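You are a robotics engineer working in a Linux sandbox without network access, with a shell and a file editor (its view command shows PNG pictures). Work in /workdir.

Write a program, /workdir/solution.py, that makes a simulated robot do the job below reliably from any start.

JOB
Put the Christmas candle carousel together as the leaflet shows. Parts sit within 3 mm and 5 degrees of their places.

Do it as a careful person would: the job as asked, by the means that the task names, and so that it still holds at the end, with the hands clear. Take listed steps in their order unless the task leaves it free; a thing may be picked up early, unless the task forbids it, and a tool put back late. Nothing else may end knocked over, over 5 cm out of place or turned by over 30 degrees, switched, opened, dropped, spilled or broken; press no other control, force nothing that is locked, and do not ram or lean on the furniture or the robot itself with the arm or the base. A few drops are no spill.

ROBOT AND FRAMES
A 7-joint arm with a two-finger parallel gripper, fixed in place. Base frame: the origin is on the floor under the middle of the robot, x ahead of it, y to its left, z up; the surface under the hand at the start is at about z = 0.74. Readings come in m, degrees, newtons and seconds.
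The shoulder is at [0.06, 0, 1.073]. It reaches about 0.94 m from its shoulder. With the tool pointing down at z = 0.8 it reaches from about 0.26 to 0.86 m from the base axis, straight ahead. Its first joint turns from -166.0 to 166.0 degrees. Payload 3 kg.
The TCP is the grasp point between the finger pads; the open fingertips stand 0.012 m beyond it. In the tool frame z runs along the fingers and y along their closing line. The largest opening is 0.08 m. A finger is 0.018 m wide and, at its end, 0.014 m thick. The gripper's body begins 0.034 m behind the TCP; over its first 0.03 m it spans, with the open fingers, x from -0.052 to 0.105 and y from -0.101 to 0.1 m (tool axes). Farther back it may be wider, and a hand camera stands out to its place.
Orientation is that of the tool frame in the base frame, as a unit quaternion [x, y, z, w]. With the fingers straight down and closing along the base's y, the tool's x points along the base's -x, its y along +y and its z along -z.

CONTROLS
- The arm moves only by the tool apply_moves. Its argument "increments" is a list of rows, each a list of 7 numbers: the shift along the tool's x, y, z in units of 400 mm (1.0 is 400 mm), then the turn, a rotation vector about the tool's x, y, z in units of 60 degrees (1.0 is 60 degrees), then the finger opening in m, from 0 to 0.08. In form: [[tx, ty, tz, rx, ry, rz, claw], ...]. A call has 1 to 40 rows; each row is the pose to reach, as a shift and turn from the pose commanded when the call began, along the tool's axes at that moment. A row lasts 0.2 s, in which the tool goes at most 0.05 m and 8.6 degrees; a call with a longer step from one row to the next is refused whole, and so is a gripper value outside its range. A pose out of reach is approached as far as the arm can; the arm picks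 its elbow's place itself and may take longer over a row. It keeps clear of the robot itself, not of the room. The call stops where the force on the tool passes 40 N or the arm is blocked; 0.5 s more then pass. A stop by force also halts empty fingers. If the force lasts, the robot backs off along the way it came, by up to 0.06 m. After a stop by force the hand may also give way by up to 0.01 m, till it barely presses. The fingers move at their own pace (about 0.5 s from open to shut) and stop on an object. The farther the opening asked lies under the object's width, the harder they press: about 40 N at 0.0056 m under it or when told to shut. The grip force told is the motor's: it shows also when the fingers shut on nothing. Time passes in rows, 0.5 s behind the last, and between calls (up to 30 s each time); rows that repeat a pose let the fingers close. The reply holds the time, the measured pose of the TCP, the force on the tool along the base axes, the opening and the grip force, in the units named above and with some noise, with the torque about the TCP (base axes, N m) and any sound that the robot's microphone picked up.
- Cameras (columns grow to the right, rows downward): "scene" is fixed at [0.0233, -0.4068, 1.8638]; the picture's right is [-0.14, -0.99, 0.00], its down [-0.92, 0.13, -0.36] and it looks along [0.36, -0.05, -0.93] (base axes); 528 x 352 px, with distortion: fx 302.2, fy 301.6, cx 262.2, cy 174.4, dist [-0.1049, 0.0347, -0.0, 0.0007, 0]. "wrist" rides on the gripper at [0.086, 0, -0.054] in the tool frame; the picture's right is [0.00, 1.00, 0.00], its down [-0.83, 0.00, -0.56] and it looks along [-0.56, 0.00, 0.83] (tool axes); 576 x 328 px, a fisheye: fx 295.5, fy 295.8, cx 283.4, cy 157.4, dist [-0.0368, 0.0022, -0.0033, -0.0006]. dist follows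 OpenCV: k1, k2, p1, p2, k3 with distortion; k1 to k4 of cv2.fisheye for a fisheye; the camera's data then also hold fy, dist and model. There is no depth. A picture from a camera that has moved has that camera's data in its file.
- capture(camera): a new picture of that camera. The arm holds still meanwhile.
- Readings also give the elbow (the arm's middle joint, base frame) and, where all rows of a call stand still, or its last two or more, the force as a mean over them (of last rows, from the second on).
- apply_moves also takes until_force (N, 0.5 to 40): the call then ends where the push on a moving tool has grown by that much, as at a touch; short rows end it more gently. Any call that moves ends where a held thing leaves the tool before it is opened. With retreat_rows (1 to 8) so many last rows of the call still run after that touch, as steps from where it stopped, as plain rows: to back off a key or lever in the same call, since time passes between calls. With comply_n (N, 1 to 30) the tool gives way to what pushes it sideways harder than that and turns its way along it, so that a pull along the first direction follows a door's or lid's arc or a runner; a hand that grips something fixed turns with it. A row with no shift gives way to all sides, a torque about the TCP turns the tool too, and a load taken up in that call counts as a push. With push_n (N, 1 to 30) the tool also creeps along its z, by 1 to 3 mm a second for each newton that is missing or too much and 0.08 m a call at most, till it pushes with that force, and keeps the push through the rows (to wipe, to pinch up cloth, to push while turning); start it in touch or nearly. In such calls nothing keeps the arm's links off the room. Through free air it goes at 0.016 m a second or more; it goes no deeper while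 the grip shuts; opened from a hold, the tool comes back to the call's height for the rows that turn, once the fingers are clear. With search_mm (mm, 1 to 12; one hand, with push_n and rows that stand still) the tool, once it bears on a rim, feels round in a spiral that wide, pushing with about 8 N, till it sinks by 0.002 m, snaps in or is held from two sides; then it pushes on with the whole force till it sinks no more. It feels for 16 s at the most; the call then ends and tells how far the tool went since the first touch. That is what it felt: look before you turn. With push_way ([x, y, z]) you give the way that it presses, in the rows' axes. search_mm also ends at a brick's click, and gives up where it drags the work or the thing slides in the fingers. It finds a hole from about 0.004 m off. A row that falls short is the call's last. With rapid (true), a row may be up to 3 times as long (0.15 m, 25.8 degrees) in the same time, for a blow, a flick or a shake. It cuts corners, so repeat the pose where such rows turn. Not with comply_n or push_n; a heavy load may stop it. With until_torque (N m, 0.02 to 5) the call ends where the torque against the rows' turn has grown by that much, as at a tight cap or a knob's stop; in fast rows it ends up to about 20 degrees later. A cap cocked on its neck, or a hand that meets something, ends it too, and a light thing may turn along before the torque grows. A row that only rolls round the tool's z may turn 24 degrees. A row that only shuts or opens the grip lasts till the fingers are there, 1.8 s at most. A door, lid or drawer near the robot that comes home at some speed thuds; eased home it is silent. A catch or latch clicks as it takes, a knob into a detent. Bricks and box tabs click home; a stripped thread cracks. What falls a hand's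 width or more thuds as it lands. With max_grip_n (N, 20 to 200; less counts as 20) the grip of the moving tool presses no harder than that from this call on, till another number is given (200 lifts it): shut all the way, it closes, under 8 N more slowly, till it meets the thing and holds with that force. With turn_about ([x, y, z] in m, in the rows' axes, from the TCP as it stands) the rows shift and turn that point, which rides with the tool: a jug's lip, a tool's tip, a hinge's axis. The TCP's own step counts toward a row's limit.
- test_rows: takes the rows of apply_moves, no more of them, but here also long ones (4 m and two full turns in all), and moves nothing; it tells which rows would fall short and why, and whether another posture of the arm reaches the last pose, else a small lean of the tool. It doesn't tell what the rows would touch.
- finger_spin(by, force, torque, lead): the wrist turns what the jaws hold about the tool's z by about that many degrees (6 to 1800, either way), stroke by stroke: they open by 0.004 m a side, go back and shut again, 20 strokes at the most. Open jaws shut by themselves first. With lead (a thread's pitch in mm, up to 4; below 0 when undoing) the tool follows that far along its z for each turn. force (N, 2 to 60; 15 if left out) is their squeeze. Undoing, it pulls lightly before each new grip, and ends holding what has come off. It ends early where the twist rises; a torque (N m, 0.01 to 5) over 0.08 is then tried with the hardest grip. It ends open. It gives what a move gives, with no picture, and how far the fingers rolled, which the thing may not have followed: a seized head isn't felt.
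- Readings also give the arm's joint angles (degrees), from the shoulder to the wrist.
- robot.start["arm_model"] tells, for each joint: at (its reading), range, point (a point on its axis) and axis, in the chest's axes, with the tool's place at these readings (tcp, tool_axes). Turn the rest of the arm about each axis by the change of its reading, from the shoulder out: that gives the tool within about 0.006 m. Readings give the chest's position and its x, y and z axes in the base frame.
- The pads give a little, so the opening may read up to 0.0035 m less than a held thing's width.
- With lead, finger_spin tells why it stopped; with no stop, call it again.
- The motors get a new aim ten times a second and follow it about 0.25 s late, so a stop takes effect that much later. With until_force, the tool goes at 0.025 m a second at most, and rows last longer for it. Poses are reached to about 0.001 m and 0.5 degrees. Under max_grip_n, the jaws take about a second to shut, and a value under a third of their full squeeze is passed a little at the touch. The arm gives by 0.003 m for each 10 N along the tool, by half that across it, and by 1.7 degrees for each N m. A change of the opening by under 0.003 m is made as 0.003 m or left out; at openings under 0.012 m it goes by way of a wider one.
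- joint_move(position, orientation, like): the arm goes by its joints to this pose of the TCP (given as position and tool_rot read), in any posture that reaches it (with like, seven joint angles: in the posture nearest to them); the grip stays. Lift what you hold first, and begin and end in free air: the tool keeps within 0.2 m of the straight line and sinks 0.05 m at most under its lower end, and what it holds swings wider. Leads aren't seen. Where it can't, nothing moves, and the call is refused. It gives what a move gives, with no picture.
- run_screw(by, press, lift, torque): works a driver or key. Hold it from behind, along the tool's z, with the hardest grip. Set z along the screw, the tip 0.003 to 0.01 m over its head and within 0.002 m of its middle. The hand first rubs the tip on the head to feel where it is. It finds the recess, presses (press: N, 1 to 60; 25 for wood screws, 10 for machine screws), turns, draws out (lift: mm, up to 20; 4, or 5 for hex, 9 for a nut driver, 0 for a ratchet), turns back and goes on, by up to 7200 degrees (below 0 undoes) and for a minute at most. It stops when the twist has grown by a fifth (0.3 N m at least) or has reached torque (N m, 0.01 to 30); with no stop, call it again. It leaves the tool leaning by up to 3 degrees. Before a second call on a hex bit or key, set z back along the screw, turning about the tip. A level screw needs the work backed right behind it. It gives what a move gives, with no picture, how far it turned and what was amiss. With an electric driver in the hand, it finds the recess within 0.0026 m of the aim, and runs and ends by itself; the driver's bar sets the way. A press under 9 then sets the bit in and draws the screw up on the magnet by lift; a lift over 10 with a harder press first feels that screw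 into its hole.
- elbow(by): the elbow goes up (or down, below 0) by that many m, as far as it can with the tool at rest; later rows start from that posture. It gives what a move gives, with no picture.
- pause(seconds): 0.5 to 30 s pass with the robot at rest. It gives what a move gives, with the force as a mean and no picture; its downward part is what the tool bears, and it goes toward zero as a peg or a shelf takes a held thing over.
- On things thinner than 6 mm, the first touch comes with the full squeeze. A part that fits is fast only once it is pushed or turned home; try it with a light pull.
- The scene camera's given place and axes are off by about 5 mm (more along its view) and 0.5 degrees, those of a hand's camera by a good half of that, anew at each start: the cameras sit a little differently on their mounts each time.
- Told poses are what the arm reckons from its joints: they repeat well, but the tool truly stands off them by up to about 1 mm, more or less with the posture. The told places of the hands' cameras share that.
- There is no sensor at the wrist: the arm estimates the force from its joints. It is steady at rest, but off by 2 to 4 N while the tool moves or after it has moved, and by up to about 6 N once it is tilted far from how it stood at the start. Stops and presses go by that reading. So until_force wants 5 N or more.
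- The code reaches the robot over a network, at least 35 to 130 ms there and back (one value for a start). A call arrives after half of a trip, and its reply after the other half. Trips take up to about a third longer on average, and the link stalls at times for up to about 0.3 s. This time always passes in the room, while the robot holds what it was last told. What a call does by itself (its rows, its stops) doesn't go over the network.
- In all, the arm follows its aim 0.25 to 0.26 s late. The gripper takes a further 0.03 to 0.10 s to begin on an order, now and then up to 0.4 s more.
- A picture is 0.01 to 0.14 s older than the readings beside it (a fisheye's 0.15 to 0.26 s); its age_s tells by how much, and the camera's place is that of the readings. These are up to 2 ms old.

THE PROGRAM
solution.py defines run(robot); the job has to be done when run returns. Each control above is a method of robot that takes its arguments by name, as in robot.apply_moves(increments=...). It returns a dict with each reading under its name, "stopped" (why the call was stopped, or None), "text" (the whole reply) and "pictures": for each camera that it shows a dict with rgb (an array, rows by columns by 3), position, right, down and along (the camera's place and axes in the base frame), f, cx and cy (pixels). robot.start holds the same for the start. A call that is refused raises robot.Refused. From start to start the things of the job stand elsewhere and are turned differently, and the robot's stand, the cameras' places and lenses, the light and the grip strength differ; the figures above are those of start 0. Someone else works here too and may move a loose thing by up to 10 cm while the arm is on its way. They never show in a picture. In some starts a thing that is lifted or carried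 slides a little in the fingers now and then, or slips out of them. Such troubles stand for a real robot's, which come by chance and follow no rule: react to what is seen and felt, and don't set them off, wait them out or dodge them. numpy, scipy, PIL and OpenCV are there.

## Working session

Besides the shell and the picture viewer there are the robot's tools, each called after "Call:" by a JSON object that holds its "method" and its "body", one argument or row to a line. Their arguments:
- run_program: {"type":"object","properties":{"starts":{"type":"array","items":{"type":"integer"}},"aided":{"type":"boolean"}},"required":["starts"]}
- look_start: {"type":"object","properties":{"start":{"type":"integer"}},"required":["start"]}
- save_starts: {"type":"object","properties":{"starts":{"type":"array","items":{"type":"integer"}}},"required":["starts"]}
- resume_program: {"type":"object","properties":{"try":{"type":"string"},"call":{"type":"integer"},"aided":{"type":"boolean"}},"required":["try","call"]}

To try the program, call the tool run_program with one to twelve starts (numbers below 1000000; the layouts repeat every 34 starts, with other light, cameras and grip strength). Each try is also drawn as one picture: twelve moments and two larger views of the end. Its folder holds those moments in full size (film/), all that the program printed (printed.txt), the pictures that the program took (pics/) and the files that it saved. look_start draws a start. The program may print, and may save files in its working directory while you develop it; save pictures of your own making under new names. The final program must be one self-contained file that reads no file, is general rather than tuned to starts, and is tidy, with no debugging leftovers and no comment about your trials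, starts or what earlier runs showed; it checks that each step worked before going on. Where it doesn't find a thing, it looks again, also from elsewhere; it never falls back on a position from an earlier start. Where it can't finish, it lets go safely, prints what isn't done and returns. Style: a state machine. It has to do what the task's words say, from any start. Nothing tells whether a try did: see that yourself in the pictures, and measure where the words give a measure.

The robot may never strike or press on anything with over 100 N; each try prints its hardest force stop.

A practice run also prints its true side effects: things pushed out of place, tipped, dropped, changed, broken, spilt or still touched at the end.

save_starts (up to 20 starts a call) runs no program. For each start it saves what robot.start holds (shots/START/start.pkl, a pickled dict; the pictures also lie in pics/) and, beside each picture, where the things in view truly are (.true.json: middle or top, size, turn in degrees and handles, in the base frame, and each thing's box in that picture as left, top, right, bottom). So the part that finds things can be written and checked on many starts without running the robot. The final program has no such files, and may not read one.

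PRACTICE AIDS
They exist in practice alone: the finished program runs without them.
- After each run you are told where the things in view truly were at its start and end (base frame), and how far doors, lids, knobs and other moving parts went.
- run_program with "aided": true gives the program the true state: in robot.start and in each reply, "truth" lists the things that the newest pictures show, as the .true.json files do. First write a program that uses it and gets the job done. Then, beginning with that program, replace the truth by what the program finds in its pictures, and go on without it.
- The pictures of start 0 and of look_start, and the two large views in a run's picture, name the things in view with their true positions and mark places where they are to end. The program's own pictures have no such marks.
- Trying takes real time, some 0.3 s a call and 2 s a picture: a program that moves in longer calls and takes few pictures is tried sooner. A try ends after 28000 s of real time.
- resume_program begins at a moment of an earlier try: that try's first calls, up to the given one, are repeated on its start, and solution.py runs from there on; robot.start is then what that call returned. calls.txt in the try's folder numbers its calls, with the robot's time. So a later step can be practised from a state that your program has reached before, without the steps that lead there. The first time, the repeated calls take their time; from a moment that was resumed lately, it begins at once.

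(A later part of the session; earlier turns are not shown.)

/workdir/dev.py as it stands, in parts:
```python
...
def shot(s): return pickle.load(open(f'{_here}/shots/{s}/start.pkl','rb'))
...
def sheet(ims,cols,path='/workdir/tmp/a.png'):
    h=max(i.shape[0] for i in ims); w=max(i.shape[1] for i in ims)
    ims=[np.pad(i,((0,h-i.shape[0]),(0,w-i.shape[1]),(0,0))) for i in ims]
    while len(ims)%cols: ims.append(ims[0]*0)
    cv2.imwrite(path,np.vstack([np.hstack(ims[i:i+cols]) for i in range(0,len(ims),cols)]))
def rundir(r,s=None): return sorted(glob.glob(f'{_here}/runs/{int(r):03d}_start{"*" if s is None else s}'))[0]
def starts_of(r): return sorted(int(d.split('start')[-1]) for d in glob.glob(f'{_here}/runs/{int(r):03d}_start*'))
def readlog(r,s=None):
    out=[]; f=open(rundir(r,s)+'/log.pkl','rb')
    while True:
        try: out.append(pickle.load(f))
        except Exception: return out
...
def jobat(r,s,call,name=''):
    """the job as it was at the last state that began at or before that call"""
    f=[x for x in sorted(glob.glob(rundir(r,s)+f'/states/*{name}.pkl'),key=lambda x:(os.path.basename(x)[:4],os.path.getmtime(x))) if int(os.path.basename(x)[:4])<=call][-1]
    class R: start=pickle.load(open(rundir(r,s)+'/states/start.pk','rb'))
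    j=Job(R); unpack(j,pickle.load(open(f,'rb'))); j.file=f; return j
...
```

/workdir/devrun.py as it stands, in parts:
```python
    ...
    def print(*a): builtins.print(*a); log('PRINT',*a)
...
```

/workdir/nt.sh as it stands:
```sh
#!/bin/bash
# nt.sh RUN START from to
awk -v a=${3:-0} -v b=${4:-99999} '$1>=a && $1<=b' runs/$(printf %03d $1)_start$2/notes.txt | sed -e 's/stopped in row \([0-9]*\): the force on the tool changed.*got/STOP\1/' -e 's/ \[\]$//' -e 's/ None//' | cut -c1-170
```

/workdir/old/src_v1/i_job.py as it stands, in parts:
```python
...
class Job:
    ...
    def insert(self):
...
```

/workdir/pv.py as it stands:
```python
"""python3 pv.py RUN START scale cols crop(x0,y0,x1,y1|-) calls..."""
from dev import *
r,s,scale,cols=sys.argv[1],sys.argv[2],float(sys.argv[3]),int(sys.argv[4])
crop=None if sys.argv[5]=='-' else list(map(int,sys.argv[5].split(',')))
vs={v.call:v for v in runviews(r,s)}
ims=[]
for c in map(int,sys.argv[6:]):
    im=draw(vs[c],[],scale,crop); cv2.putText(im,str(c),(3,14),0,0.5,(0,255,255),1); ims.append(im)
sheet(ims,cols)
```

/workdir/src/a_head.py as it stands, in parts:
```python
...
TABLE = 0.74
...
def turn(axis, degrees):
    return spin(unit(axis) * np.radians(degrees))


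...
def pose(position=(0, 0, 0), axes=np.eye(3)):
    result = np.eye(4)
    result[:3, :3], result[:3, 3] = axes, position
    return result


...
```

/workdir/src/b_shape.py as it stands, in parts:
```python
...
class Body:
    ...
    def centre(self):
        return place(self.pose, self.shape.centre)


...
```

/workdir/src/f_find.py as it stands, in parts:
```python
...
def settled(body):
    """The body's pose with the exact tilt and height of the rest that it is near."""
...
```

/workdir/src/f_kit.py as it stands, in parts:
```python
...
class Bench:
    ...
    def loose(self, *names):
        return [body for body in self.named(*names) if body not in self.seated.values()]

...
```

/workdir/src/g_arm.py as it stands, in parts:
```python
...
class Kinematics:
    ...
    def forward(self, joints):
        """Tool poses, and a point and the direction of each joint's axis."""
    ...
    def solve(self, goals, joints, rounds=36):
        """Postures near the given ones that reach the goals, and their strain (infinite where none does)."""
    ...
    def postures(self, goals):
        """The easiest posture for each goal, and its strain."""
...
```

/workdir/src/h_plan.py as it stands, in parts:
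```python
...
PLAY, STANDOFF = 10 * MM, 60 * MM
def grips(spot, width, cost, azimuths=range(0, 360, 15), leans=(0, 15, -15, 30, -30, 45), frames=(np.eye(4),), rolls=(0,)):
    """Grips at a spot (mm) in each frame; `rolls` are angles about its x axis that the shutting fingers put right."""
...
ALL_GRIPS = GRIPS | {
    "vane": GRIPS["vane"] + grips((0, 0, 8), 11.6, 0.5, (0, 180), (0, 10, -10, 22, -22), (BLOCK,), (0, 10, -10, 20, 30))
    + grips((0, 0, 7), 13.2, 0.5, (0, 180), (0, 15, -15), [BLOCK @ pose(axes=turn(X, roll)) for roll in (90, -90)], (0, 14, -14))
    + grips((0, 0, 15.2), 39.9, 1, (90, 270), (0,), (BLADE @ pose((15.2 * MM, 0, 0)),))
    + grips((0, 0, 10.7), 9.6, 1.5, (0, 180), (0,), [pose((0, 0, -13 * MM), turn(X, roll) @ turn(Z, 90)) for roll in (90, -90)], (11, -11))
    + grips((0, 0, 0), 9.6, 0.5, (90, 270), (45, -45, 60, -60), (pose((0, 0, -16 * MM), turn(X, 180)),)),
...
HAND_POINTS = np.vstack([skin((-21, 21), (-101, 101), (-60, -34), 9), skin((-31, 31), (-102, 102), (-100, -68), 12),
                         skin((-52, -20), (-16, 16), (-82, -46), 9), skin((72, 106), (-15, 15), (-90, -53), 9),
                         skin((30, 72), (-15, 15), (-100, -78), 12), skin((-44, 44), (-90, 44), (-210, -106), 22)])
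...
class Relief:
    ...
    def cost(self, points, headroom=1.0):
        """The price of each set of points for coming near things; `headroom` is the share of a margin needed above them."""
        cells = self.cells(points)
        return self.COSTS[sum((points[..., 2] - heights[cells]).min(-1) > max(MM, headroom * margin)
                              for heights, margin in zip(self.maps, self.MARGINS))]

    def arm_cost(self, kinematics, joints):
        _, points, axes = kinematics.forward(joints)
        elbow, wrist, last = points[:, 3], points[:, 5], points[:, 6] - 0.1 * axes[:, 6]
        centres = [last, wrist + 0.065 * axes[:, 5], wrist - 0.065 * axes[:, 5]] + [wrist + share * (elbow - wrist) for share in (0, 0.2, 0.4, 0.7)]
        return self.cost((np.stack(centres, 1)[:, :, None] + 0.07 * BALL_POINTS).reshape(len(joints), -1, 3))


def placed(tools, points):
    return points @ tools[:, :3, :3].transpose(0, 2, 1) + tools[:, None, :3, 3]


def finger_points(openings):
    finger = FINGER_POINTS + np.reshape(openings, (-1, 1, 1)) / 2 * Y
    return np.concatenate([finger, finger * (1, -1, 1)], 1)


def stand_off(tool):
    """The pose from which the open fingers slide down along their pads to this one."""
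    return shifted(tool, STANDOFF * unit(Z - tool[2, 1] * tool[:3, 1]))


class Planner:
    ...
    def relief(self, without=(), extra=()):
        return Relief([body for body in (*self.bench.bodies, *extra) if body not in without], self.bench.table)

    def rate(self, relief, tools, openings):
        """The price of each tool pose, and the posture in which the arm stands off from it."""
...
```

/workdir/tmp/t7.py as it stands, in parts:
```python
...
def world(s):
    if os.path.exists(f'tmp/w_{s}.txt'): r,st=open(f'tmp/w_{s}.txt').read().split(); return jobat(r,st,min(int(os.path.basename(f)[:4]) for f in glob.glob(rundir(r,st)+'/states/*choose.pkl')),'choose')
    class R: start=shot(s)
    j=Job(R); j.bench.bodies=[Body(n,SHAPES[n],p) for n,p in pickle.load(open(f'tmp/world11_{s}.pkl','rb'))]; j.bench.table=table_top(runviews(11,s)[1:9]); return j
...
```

View /workdir/tmp/a.png

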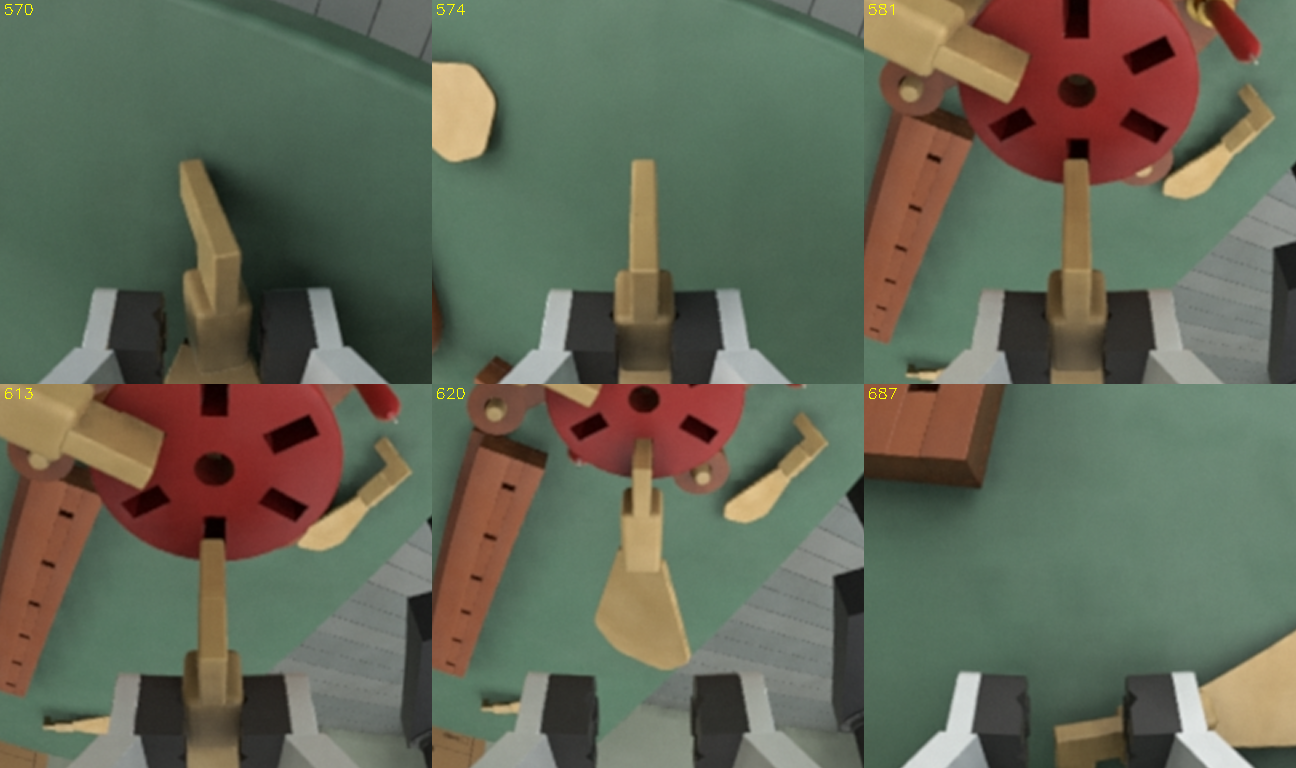

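```bash
cd /workdir && cat > tmp/u4.py <<'E'
import sys; sys.path.insert(0,'/workdir')
from dev import *
def why(j,relief,tools,op):
    k=j.arm.kinematics
    f=relief.cost(placed(tools,finger_points(op)),0); h=relief.cost(placed(tools,HAND_POINTS),0.5)
    low,st=k.postures(tools); ab=np.array([stand_off(t) for t in tools]); _,st2=k.solve(ab,low,16); a=relief.arm_cost(k,low)
    ok=lambda x:np.isfinite(x)
    print('n',len(tools),'down',(tools[:,2,2]<-.3).sum(),'fing',ok(f).sum(),'hand',ok(h).sum(),'both',ok(f+h).sum(),'ik',ok(st).sum(),'ik2',ok(st+st2).sum(),'free+ik',ok(f+h+st).sum(),'+ik2',ok(f+h+st+st2).sum(),'all',ok(f+h+st+st2+a).sum())
    return f,h,st,st2,a
def topmap(j,scale=1):
    r=j.planner.relief(); m=np.clip((r.maps[0]-TABLE)/0.12,0,1)**0.4*255
    return cv2.resize(cv2.cvtColor(m.astype('u1')[::-1,::-1].copy(),cv2.COLOR_GRAY2BGR),None,fx=scale,fy=scale)
if __name__=='__main__':
  for s,name in ((9,'cross'),(13,'cross'),(7,'singer'),(12,'vane')):
    c=[int(l.split()[0]) for l in open(rundir(16,s)+'/notes.txt') if 'no way to handle the '+name in l][0]
    j=jobat(16,s,c,'choose'); p=j.bench.loose(name)[0]
    print(s,name,c,p.centre,Rotation.from_matrix(p.pose[:3,:3]).as_euler('xyz',True).round(),'settled z',settled(p)[2,3],'r',np.linalg.norm(p.centre[:2]-(0.06,0)))
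    before,after,w,pr=map(np.array,zip(*ALL_GRIPS[name]))
    why(j,j.planner.relief([p]),settled(p)@before,w+PLAY)
E
python3 tmp/u4.py; ./nt.sh 16 13 | grep -e cross | cut -c1-120 | head -12;  ./nt.sh 16 13 | grep -B1 "missed the cross";  ./nt.sh 16 7 | grep -B4 "missed the snow"; ./nt.sh 16 6 | grep -B3 PRINT;  ./nt.sh 16 12 0 560| grep -B3 PRINT | cut -c1-140
```

```text
9 cross 453 [ 0.4133 -0.0562  0.7431] [180.   0. 178.] settled z 0.7499500000002106 r 0.3577662439013016
n 28 down 0 fing 0 hand 0 both 0 ik 0 ik2 0 free+ik 0 +ik2 0 all 0
13 cross 367 [0.2639 0.4164 0.7456] [-180.    0.   90.] settled z 0.7499500000002095 r 0.4636493004076859
n 28 down 0 fing 0 hand 0 both 0 ik 0 ik2 0 free+ik 0 +ik2 0 all 0
7 singer 159 [0.8661 0.2666 0.7697] [-0. -0.  6.] settled z 0.7400000000000005 r 0.8490656368874496
n 120 down 120 fing 120 hand 38 both 38 ik 29 ik2 29 free+ik 0 +ik2 0 all 0
12 vane 791 [0.3522 0.7278 0.7569] [141.  10. 157.] settled z 0.7649340210409489 r 0.7842543238960245
n 152 down 26 fing 12 hand 6 both 6 ik 15 ik2 15 free+ik 2 +ik2 2 all 2
346 PLAN cross [0.248 0.465 0.745] 0.63 seat [0.00 38.00 14.00] lean -0.00 roll 0.00 [69 24 0 130 -0 26 -20] [33 29 0 98
352 locate cross [0.22 0.01 -0.73] [0.01 -0.04 -0.06] 0.85
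356 locate cross [0.01 -0.01 0.03] [-0.00 0.00 0.00] 0.46
357 PRINT pick: the fingers missed the cross
367 locate cross [12.09 8.21 1.07] [-0.01 0.03 9.03] 0.11
367 GONE cross [0.248 0.465 0.744]
367 missing {'cross': 1}
367 PRINT choose: there is no way to handle the cross
374 PRINT choose: there is no way to handle the cross
405 missing {'cross': 1}
405 PLAN cross [0.265 0.417 0.742] 1.31 seat [0.00 38.00 14.00] lean -0.00 roll 0.00 [66 20 0 137 -0 23 -24] [32 29 0 98
410 locate cross [-0.65 -0.10 1.95] [0.02 0.02 -0.02] 0.85
357 grasp 0.00 [-0.27 0.30 -0.00] [-0.16 0.00 0.07] [-0.51 -0.24 0.35]
357 PRINT pick: the fingers missed the cross
54 PLAN snowman [0.877 0.014 0.766] 2.28 seat [0.00 0.00 41.00] lean 40.00 roll 0.00 [-15 63 17 63 32 45 -91] [19 56 8 64 22 89 -137]
60 locate snowman [-1.51 0.49 -0.27] [-0.03 -0.06 -0.05] 0.89
64 locate snowman [-0.18 -0.17 0.15] [-0.02 -0.03 -1.62] 0.81
65 grasp 12.70 [2.68 1.33 2.57] [0.97 0.06 1.56] [-1.23 -0.54 3.44]
65 PRINT pick: the fingers missed the snowman
155 SPUN -135.00
155 PLAN singer [0.900 0.059 0.770] 5.19 seat [0.00 0.00 46.00] lean 45.00 roll 0.00 [-9 72 13 45 38 56 -94] [32 53 6 66 -11 106 -186]
162 locate singer [0.36 -0.53 0.10] [-0.00 0.02 3.03] 0.88
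164 PRINT pick: the pose is out of reach
--
183 locate singer [0.25 0.27 -0.22] [0.00 0.03 2.76] 0.84
184 grasp 17.00 [-0.51 -0.03 0.69] [-1.93 0.05 -2.29] [1.86 -2.43 0.78]
187 hold [-0.201 0.117 0.960] [0.09 -0.00 -0.08] [0.67 0.71 0.75 0.76 0.00] foot [-0.202 0.024 0.961] 17.00
189 PRINT carry: it found no way there; nothing moved
--
698 confirm vane [0.00 0.25 0.24] [1.83 0.73 -1.46] 0.73 0.75 False
698 confirm vane [0.01 -0.22 0.02] [0.05 1.51 -0.96] 0.79 0.79 False
698 confirm vane [0.32 -0.15 -0.16] [-0.49 1.40 -1.11] 0.84 0.84 False
698 PRINT seated 20 real 1456 cpu 127
165 locate singer [-0.10 0.04 0.01] [0.04 0.03 -2.66] 0.80
166 grasp 16.90 [0.54 -0.34 0.07] [1.77 -0.10 1.90] [-0.29 0.97 0.40]
169 hold [-0.12 0.51 0.64] [0.65 -0.00 -0.53] [0.59 0.72 0.70 0.66 0.00] foot [-0.12 -0.17 0.64] 16.90
171 PRINT carry: it found no way there; nothing moved
--
200 locate post [-0.10 0.55 -0.46] [-0.03 0.02 -0.00] 0.86
204 locate post [-0.06 0.06 0.09] [-0.03 0.02 0.23] 0.85
205 grasp 18.00 [0.01 0.19 -0.20] [0.11 -0.12 -0.37] [0.09 -0.47 -0.07]
206 PRINT pick: stopped in row 6: the held thing left the tool; the commanded pose is now the measured one
207 PRINT recover: the post has left the fingers
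--
397 locate candle [0.39 -0.36 0.00] [0.04 -0.01 0.00] 0.82
401 locate candle [0.05 -0.18 0.01] [-0.00 0.00 -0.01] 0.81
402 grasp 14.00 [-0.10 0.02 0.03] [0.13 -0.00 0.04] [0.940 0.660 1.090]
403 PRINT pick: stopped in row 6: the held thing left the tool; the commanded pose is now the measured one
404 PRINT recover: the candle has left the fingers
```

```bash
cd /workdir && cat > cl.py <<'E'
"""python3 cl.py RUN START from to"""
from dev import *
r,s,a,b=map(int,sys.argv[1:5])
for it in readlog(r,s):
    if len(it)>3 and a<=it[3]<=b and it[0] not in('pause','capture'):
        rep=it[2]; k=it[1]
        arg=f"rows {len(k['increments'])} claw {k['increments'][-1][6]*1000:.0f}" if 'increments' in k else f"{np.round(k['position'],3)} like {np.round(k['like']).astype(int)}"
        if isinstance(rep,dict): print(it[3],it[0][:5],arg,'->',rep['position'],np.round(rep['joint angles']).astype(int),rep['contact_force'],rep['width'],(rep['stopped'] or '')[:60],[l[:150] for l in rep['text'].split('\n') if 'reach' in l or 'sound' in l])
        else: print(it[3],it[0],arg,rep)
E
python3 cl.py 16 7 60 67; python3 cl.py 16 6 160 165;  python3 cl.py 16 6 184 190; python3 cl.py 16 12 166 172; python3 cl.py 16 12 205 208; python3 cl.py 16 12 402 405;  python3 cl.py 16 10 674 678; python3 pv.py 16 7 1.1 2 - 60 64
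```

```text
61 apply rows 1 claw 28 -> [0.8757, 0.0147, 0.8411] [-14  62  16  63  33  46 -92] [-2.0, -0.7, -1.4] 0.0259  []
62 apply rows 6 claw 28 -> [0.8756, 0.0141, 0.7811] [-14  70  16  58  33  44 -94] [-0.8, -2.1, 0.4] 0.0259  []
65 apply rows 5 claw 0 -> [0.8767, 0.0139, 0.7847] [-14  70  16  59  33  43 -94] [-1.5, -0.2, 4.2] 0.0127  []
67 apply rows 4 claw 18 -> [0.8766, 0.0138, 0.7847] [-14  70  17  59  33  43 -94] [-2.1, -1.4, -1.5] 0.0178  []
160 apply rows 4 claw 25 -> [0.8998, 0.0596, 0.8462] [-10  72  15  45  35  55 -93] [0.1, -1.1, 3.1] 0.0252  []
163 apply rows 1 claw 25 -> [0.9002, 0.0591, 0.846] [ -9  77  15  36  33  61 -93] [0.1, -0.1, -1.5] 0.0252  []
164 apply rows 6 claw 25 -> [0.898, 0.0586, 0.8062] [ -8  85  17  27  30  62 -92] [0.9, -0.2, 1.6] 0.0252  ['out of reach, approached as far as the arm can: row 5 (row 5: the arm is stretched; short by 0.01 m and 0.0 degrees)']
184 apply rows 5 claw 0 -> [0.9002, 0.0592, 0.7862] [-10  76  20  47  26  44 -85] [1.9, -2.4, 0.8] 0.017  []
185 apply rows 6 claw 0 -> [0.9002, 0.0589, 0.836] [-11  69  20  54  26  44 -84] [1.2, -2.5, 1.4] 0.017  []
188 apply rows 5 claw 0 -> [0.9003, 0.0597, 1.0354] [-11  53  17  53  26  58 -74] [-0.3, 0.9, -0.7] 0.017  []
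189 joint_move [0.559 0.329 1.029] like [  30   41    9   64  -11  116 -187] it found no way there; nothing moved
166 apply rows 5 claw 0 -> [0.8725, 0.3597, 0.7864] [ 20  82   8  42   6  18 -21] [-0.3, 0.9, 0.3] 0.0169  []
167 apply rows 6 claw 0 -> [0.8724, 0.3591, 0.8353] [ 19  73   8  52   6  17 -20] [-0.5, 0.8, -2.2] 0.0169  []
170 apply rows 5 claw 0 -> [0.8726, 0.3593, 1.0357] [ 19  53   7  58   5  31 -16] [0.3, 0.1, -1.3] 0.0169  []
171 joint_move [0.569 0.342 1.029] like [  35   46    0   54   -2  120 -182] it found no way there; nothing moved
205 apply rows 5 claw 0 -> [0.8229, 0.1411, 0.8428] [12 59 -2 60  2 61 17] [0.3, -0.4, -0.1] 0.018  []
206 apply rows 6 claw 0 -> [0.823, 0.1411, 0.8902] [12 55 -2 61  2 65 17] [0.9, 0.8, -1.4] 0.0 stopped in row 6: the held thing left the tool; the commande []
402 apply rows 5 claw 0 -> [0.7878, 0.0978, 0.801] [   6   66    2   52    2   77 -164] [0.8, 0.6, 1.2] 0.014  []
403 apply rows 6 claw 0 -> [0.7877, 0.0978, 0.8512] [   5   61    2   53    2   80 -163] [0.4, 0.7, -1.1] 0.0 stopped in row 6: the held thing left the tool; the commande []
674 apply rows 6 claw 22 -> [0.4097, 0.0978, 0.7629] [ 23  18  -4 151 -70  28  23] [-2.7, 1.4, 1.2] 0.0213  []
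677 apply rows 5 claw 0 -> [0.4099, 0.0979, 0.7632] [ 23  18  -4 151 -70  28  22] [-2.6, 1.9, 1.0] 0.0115 stopped in row 1: the force on the tool passed its limit at  []
678 apply rows 5 claw 0 -> [0.4092, 0.0979, 0.813] [ 22   8  -1 156 -60  31  12] [-0.9, 1.9, -1.9] 0.0115  []
```

View /workdir/tmp/a.png

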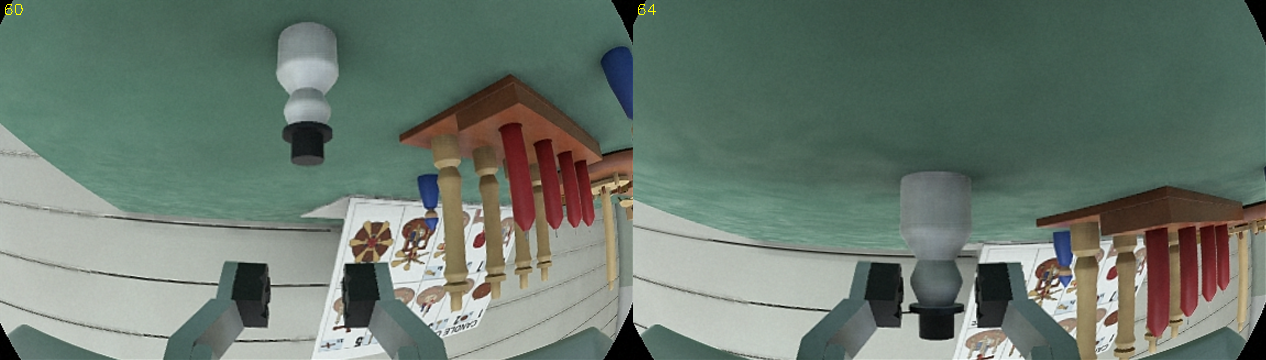

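```bash
cd /workdir && cat > tmp/u5.py <<'E'
import sys; sys.path.insert(0,'/workdir')
from dev import *
print(shot(0)['arm_model']['range'])
J=[];M=[]
for r in (15,16):
  for s in starts_of(r):
    for it in readlog(r,s):
        if isinstance(it[2],dict) and 'joint angles' in it[2]:
            J.append(it[2]['joint angles'])
            if it[0]=='joint_move': M.append(it[1]['like']+it[2]['joint angles'])
J=np.array(J);M=np.array(M); print(J.min(0),J.max(0)); print(M[np.argsort(-M[:,5])[:8]].round()); print(np.abs(M[:,:7]-M[:,7:]).max(0)); print(M[np.argsort(M[:,3])[:4]].round())
j=jobat(16,6,189); k=j.arm.kinematics
p=k.forward(np.linspace([-11,53,17,53,26,58,-74],[30,41,9,64,-11,116,-187],7))[0][:,:3,3]; print(p)
E
python3 tmp/u5.py; python3 cl.py 16 6 197 206 | cut -c1-150
```

```text
[[-164.0, 164.0], [-99.0, 99.0], [-164.0, 164.0], [6.0, 174.0], [-164.0, 164.0], [-33.0, 179.0], [-209.0, 119.0]]
[-115.4  -35.1  -54.7   26.8  -70.   -24.  -198.8] [110.5  85.4  46.6 161.7  70.6 119.8 108.2]
[[  35.   46.   -0.   54.   -2.  120. -182.   33.   46.    2.   54.   -3.  120. -181.]
 [ -78.   54.   11.   44.  -15.  117. -190.  -77.   54.    9.   44.  -14.  117. -191.]
 [  32.   42.    1.   62.    1.  116. -177.   31.   42.    3.   62.    0.  116. -176.]
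 [  27.   38.   27.   74.  -27.  116. -194.   28.   37.   26.   74.  -27.  116. -194.]
 [  -6.   53.    6.   47.   15.  115. -150.   -7.   53.    8.   48.   14.  115. -149.]
 [  45.   39.   -0.   66.   -2.  115. -183.   43.   39.    3.   66.   -3.  115. -181.]
 [  22.   53.    7.   45.   19.  114. -140.   23.   53.    4.   44.   21.  115. -141.]
 [  32.   40.    6.   66.   -8.  114. -186.   30.   40.    9.   66.  -10.  114. -186.]]
[31.5316  0.6843 31.6471  0.9709  3.6958  0.7556  2.2984]
[[  40.   63.   -7.   44.  -10.   83.   33.   40.   64.   -7.   43.  -10.   84.   33.]
 [ -78.   54.   11.   44.  -15.  117. -190.  -77.   54.    9.   44.  -14.  117. -191.]
 [  22.   53.    7.   45.   19.  114. -140.   23.   53.    4.   44.   21.  115. -141.]
 [  35.   54.    0.   45.   -0.   96. -181.   34.   54.    3.   46.   -2.   96. -180.]]
[[0.901  0.0574 1.0413]
 [0.8533 0.1472 1.0233]
 [0.7953 0.2164 1.0089]
 [0.7326 0.2657 1.0004]
 [0.6704 0.2975 0.9999]
 [0.6117 0.3159 1.0087]
 [0.5582 0.3254 1.0272]]
199 joint [0.56  0.329 1.029] like [  32   42    1   62    1  116 -177] -> [0.5597, 0.3294, 1.0288] [  31   42    3   62    0  116 -176] [1.5, 0.2, 2.
200 apply rows 4 claw 0 -> [0.5596, 0.3296, 0.8693] [  31   49    3   72    0   98 -177] [1.4, -0.2, 1.6] 0.0168  []
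203 apply rows 6 claw 0 -> [0.56, 0.3287, 0.832] [  30   53    3   72   -1   95 -177] [1.2, 1.0, 2.7] 0.0168  []
206 apply rows 3 claw 0 -> [0.5613, 0.3291, 0.8276] [  30   53    4   72    0   95 -178] [1.5, 0.6, 1.7] 0.0168  []
```

```bash
cd /workdir && cat > tmp/u6.py <<'E'
import sys; sys.path.insert(0,'/workdir/tmp')
from u4 import *
from t7 import world
ims=[]
for s in (7,0,25,12):
    j=world(s); ims.append(topmap(j,0.8))
    if s in (25,12): continue
    p=max(j.bench.loose('singer'),key=lambda b:np.linalg.norm(b.centre[:2]))
    for rolls in ((0,),(12,-12),(25,-25)):
      for lean in (-55,-45,-30,-15,0,10,20,30,45):
        G=grips((0,0,46),15,0,leans=(lean,))
        before=np.array([g.before@pose(axes=turn(X,r)) for g in G for r in rolls])
        c,jo=j.planner.rate(j.planner.relief([p]),settled(p)@before,np.full(len(before),.025))
        print(f'{c.min():5.1f}/{np.isfinite(c).sum()}',end=' ')
      print(s,rolls)
sheet(ims,2)
E
python3 tmp/u6.py
```

```text
  inf/0   inf/0   2.1/1   2.5/1   inf/0   inf/0   inf/0   inf/0   inf/0 7 (0,)
  inf/0   inf/0   1.4/3   0.8/3   inf/0   inf/0   inf/0   inf/0   inf/0 7 (12, -12)
  inf/0   inf/0   1.5/3   0.5/2   inf/0   inf/0   inf/0   inf/0   inf/0 7 (25, -25)
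  inf/0   inf/0   3.8/1   0.3/4   inf/0   inf/0   inf/0   inf/0   inf/0 0 (0,)
  inf/0   inf/0   4.4/1   0.6/6   inf/0   inf/0   inf/0   inf/0   inf/0 0 (12, -12)
  inf/0   inf/0   1.9/1   0.8/4   inf/0   inf/0   inf/0   inf/0   inf/0 0 (25, -25)
```

View /workdir/tmp/a.png

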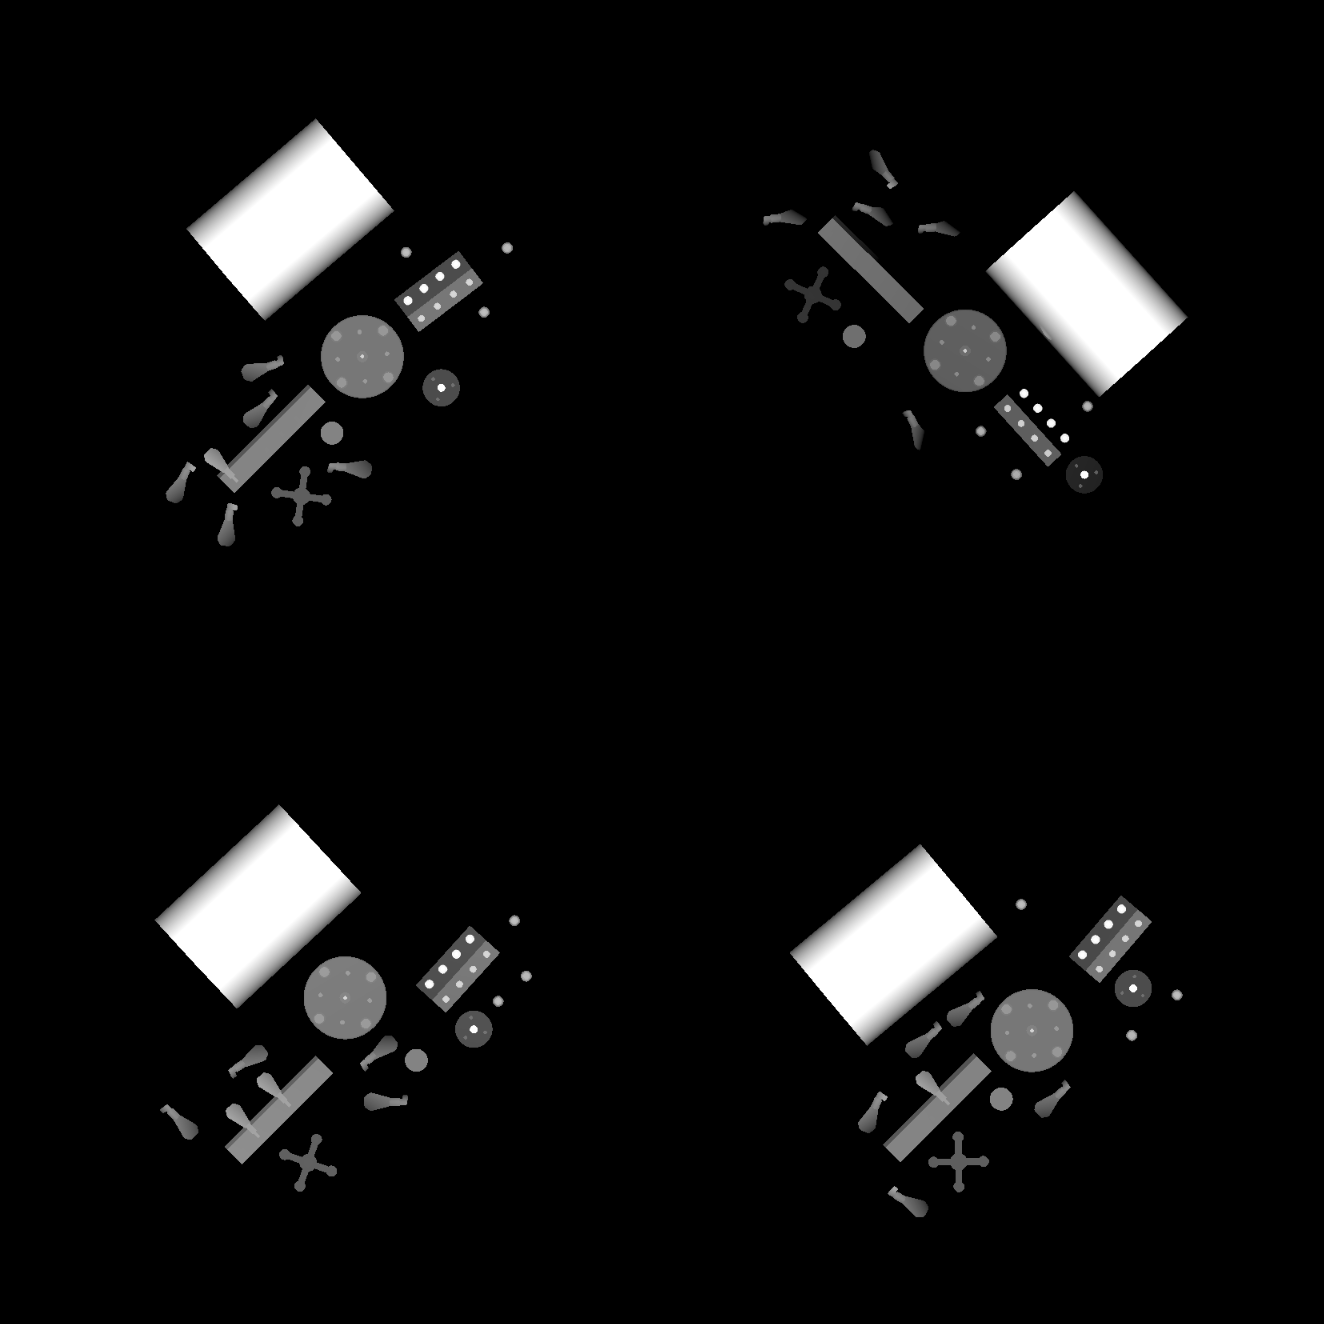

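```bash
cd /workdir && wc -l src/*.py && cat src/a_head.py src/c_parts.py
```

```text
   97 src/a_head.py
  152 src/b_shape.py
  102 src/c_parts.py
  133 src/d_view.py
  172 src/e_fit.py
  190 src/f_find.py
  178 src/f_kit.py
  154 src/g_arm.py
  265 src/h_plan.py
  370 src/i_job.py
 1813 total
"""Builds the Christmas candle carousel in the order of its leaflet."""
import functools
import itertools
from collections import namedtuple
from dataclasses import dataclass

import cv2
import numpy as np
from numpy.linalg import inv as inverse
from scipy.spatial import KDTree
from scipy.spatial.transform import Rotation

MM = 0.001
X, Y, Z = np.eye(3)
TABLE = 0.74


# ---------------------------------------------------------------- poses (4 x 4 matrices)

def unit(v):
    v = np.asarray(v, float)
    return v / (np.linalg.norm(v, axis=-1, keepdims=True) + 1e-12)


def spin(vector):
    return Rotation.from_rotvec(vector).as_matrix()


def turn(axis, degrees):
    return spin(unit(axis) * np.radians(degrees))


def spin_of(matrix):
    return Rotation.from_matrix(matrix[:3, :3]).as_rotvec()


def pose(position=(0, 0, 0), axes=np.eye(3)):
    result = np.eye(4)
    result[:3, :3], result[:3, 3] = axes, position
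    return result


def place(frame, points):
    return np.asarray(points, float) @ frame[:3, :3].T + frame[:3, 3]


def local(frame, points):
    return (np.asarray(points, float) - frame[:3, 3]) @ frame[:3, :3]


def shifted(frame, shift):
    return pose(frame[:3, 3] + shift, frame[:3, :3])


def turned_about(frame, point, axes):
    return pose(point + axes @ (frame[:3, 3] - point), axes @ frame[:3, :3])


def twist(vector):
    return pose(vector[:3], spin(vector[3:]))


def between(first, second, share):
    return pose(first[:3, 3] + share * (second[:3, 3] - first[:3, 3]),
                first[:3, :3] @ spin(share * spin_of(inverse(first) @ second)))


def apart(first, second):
    """Distance in m and angle in degrees between two poses."""
    step = inverse(first) @ second
    return np.linalg.norm(step[:3, 3]), np.degrees(np.linalg.norm(spin_of(step)))


def heading(vector):
    return np.degrees(np.arctan2(vector[1], vector[0]))


def toward(degrees):
    return np.array([np.cos(np.radians(degrees)), np.sin(np.radians(degrees)), 0.0])


def wrap(degrees, period=360.0):
    return (degrees + period / 2) % period - period / 2


def angle(first, second):
    return np.degrees(np.arccos(np.clip(unit(first) @ unit(second), -1, 1)))


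def swing(first, second):
    """The shortest rotation that takes one direction to another."""
    axis = np.cross(first, second)
    if np.linalg.norm(axis) < 1e-9:
        axis = np.cross(first, (0.3, 0.5, 0.8))
    return turn(axis, angle(first, second))


# ---------------------------------------------------------------- the kit and the hand

def ring(radius, count, first=0.0, height=0.0):
    """Frames spread round a circle, each with its x axis pointing outward; sizes in mm."""
    return [pose((radius * toward(a) + height * Z) * MM, turn(Z, a)) for a in first + np.arange(count) * 360 / count]


def base_shape():
    shape = Shape().lathe(BROWN, [(95.4, 0), (101.7, 3.9), (101.7, 12.2), (100.7, 14), (97.8, 18)])
    shape.lathe(BRASS, [(11.9, 18), (11.9, 22)]).lathe(STEEL, [(3, 22), (3, 74.2)])
    for a in range(0, 360, 90):
        shape.lathe(WOOD, [(3.9, 18), (3.9, 32.6), (3.2, 33.6)], 62 * toward(a))
        shape.lathe(BRASS, [(13.8, 18), (13.8, 20.2), (10.45, 20.2), (10.45, 32.8)], 83 * toward(a + 45))
        shape.lathe(HOLE, [(7.4, 32.8), (7.4, 32.85)], 83 * toward(a + 45))
    return shape.done()


def turntable_shape():
    shape = Shape().lathe(WOOD, [(44.6, 0), (44.6, 6), (8, 6), (8, 133.7), (3.85, 133.7), (3.85, 148), (3, 149)])
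    for a in range(0, 360, 120):
        shape.lathe(BROWN, [(2.8, 6), (2.8, 15.4)], 30 * toward(a))
    return shape.done()


def snowman_shape():
    shape = Shape().lathe(WHITE, [(12, 0), (12, 18), (9, 23), (6, 26), (6.8, 30), (8.7, 35), (7, 41.9)])
    return shape.lathe(BLACK, [(8.9, 41.9), (8.9, 44), (5.7, 44), (5.7, 53)]).done()


def singer_shape():
    shape = Shape().lathe(BLUE, [(11.8, 0), (11.8, 12.2), (6.9, 34), (4, 37)])
    shape.lathe(OTHER, [(4, 37), (6.5, 41), (7, 44), (6.5, 46.5)])
    return shape.lathe(BLUE, [(7.6, 46), (7.6, 48.5), (0.6, 59.5)]).done()


def post_shape():
    return Shape().lathe(WOOD, [(9.8, 0), (9.8, 19), (6.6, 23), (8.8, 31), (7, 42), (7, 86), (8.6, 94), (5.5, 100),
                                (8.9, 101.2), (8.9, 105.2), (3.9, 105.2), (3.9, 118), (3.1, 119)]).done()


def candle_shape():
    return Shape().lathe(RED, [(6.8, 0), (6.8, 65.4), (2.6, 72)]).done()


def cross_shape():
    shape = Shape().lathe(BROWN, [(20, 0), (20, 9.9)]).lathe(HOLE, [(9.3, 9.9), (9.3, 9.95)])
    shape.box(BROWN, (-62, 62), (-6.5, 6.5), (0, 9.9)).box(BROWN, (-6.5, 6.5), (-62, 62), (0, 9.9))
    for a in range(0, 360, 90):
        shape.lathe(BROWN, [(12, 0), (12, 9.9)], 62 * toward(a)).lathe(HOLE, [(4.45, 9.9), (4.45, 9.95)], 62 * toward(a))
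    return shape.done()


def hub_shape():
    shape = Shape().lathe(RED, [(26, 0), (26.9, 1), (26.9, 22), (26, 23)]).lathe(HOLE, [(4.1, 23), (4.1, 23.05)])
    for frame in ring(17.5, 6):
        shape.box(HOLE, (-5.1, 5.1), (-2.6, 2.6), (23, 23.05), frame)
    return shape.done()


BLADE = pose((0, 0, 6.6 * MM), turn(X, 25))


def vane_shape():
    shape = Shape().box(WOOD, (-4.8, 4.8), (-2.35, 2.35), (-16.1, 13.4)).box(WOOD, (4.8, 11.8), (-2.35, 2.35), (0, 13.4))
    block = [(-5, 0.2), (5, 0.2), (5.8, 1), (5.8, 12.6), (5, 13.4), (-5, 13.4), (-5.8, 12.6), (-5.8, 1)]
    shape.prism(WOOD, block, 11.8, 35.1, pose(axes=np.array([Y, Z, X]).T))
    shape.box(TOP, (-4.6, 11.8), (-2.35, 2.35), (13.4, 13.45)).box(TOP, (11.8, 34.9), (-5, 5), (13.4, 13.45))
    half = [(35.1, 8.2), (82.3, 21.1), (87.1, 20.4), (97.9, 13.1), (99.8, 9)]
    return shape.prism(WOOD, [(x, -y) for x, y in half] + half[::-1], -1.15, 1.15, BLADE).done()


def vane_rack_shape():
    shape = Shape(2.5).box(BROWN, (-19.7, 29.8), (-159.7, 159.7), (0, 22.8)).box(BROWN, (-19, 39.9), (-159.7, 159.7), (0, 7.5))
    for y in np.arange(-135, 136, 54):
        shape.box(HOLE, (-5.4, 5.4), (y - 2.9, y + 2.9), (22.8, 22.85))
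    return shape.done()


def post_rack_shape():
    return Shape(2.5).box(BROWN, (-99.5, 99.5), (-77, 22), (0, 6)).box(BROWN, (-99.5, 99.5), (-77, -33), (0, 18)).done()


def leaflet_shape():
    return Shape(6).prism(WHITE, [(0, 0), (300, 0), (150, 260)], -211, 211, pose(axes=turn(X, 90))).done()


def fingers_shape(opening, margin):
    """What the wrist camera sees of the hand."""
    shape = Shape(20).box(HAND, (-22, 19 + margin), (-105, 105), (-80, -34 + margin))
    inner, outer = opening / MM / 2 - margin, opening / MM / 2 + margin
    pad = [(inner, 10 + margin), (inner, -10 - margin), (outer + 15, -10 - margin), (outer + 14, 10 + margin)]
    stem = [(inner + 7, 0), (inner + 7, -10), (inner + 17, -34), (outer + 29, -34), (outer + 26, -24), (outer + 15, 0)]
    for side, outline in itertools.product((1, -1), (pad, stem)):
        shape.prism(HAND, outline, -9.5 - margin, 9.5 + margin, pose(axes=np.array([side * Y, Z, side * X]).T))
    return shape.done()


SHAPES = {"leaflet": leaflet_shape(), "base": base_shape(), "vane rack": vane_rack_shape(), "post rack": post_rack_shape(), "turntable": turntable_shape(),
          "hub": hub_shape(), "cross": cross_shape(), "post": post_shape(), "candle": candle_shape(),
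          "singer": singer_shape(), "snowman": snowman_shape(), "vane": vane_shape()}
```

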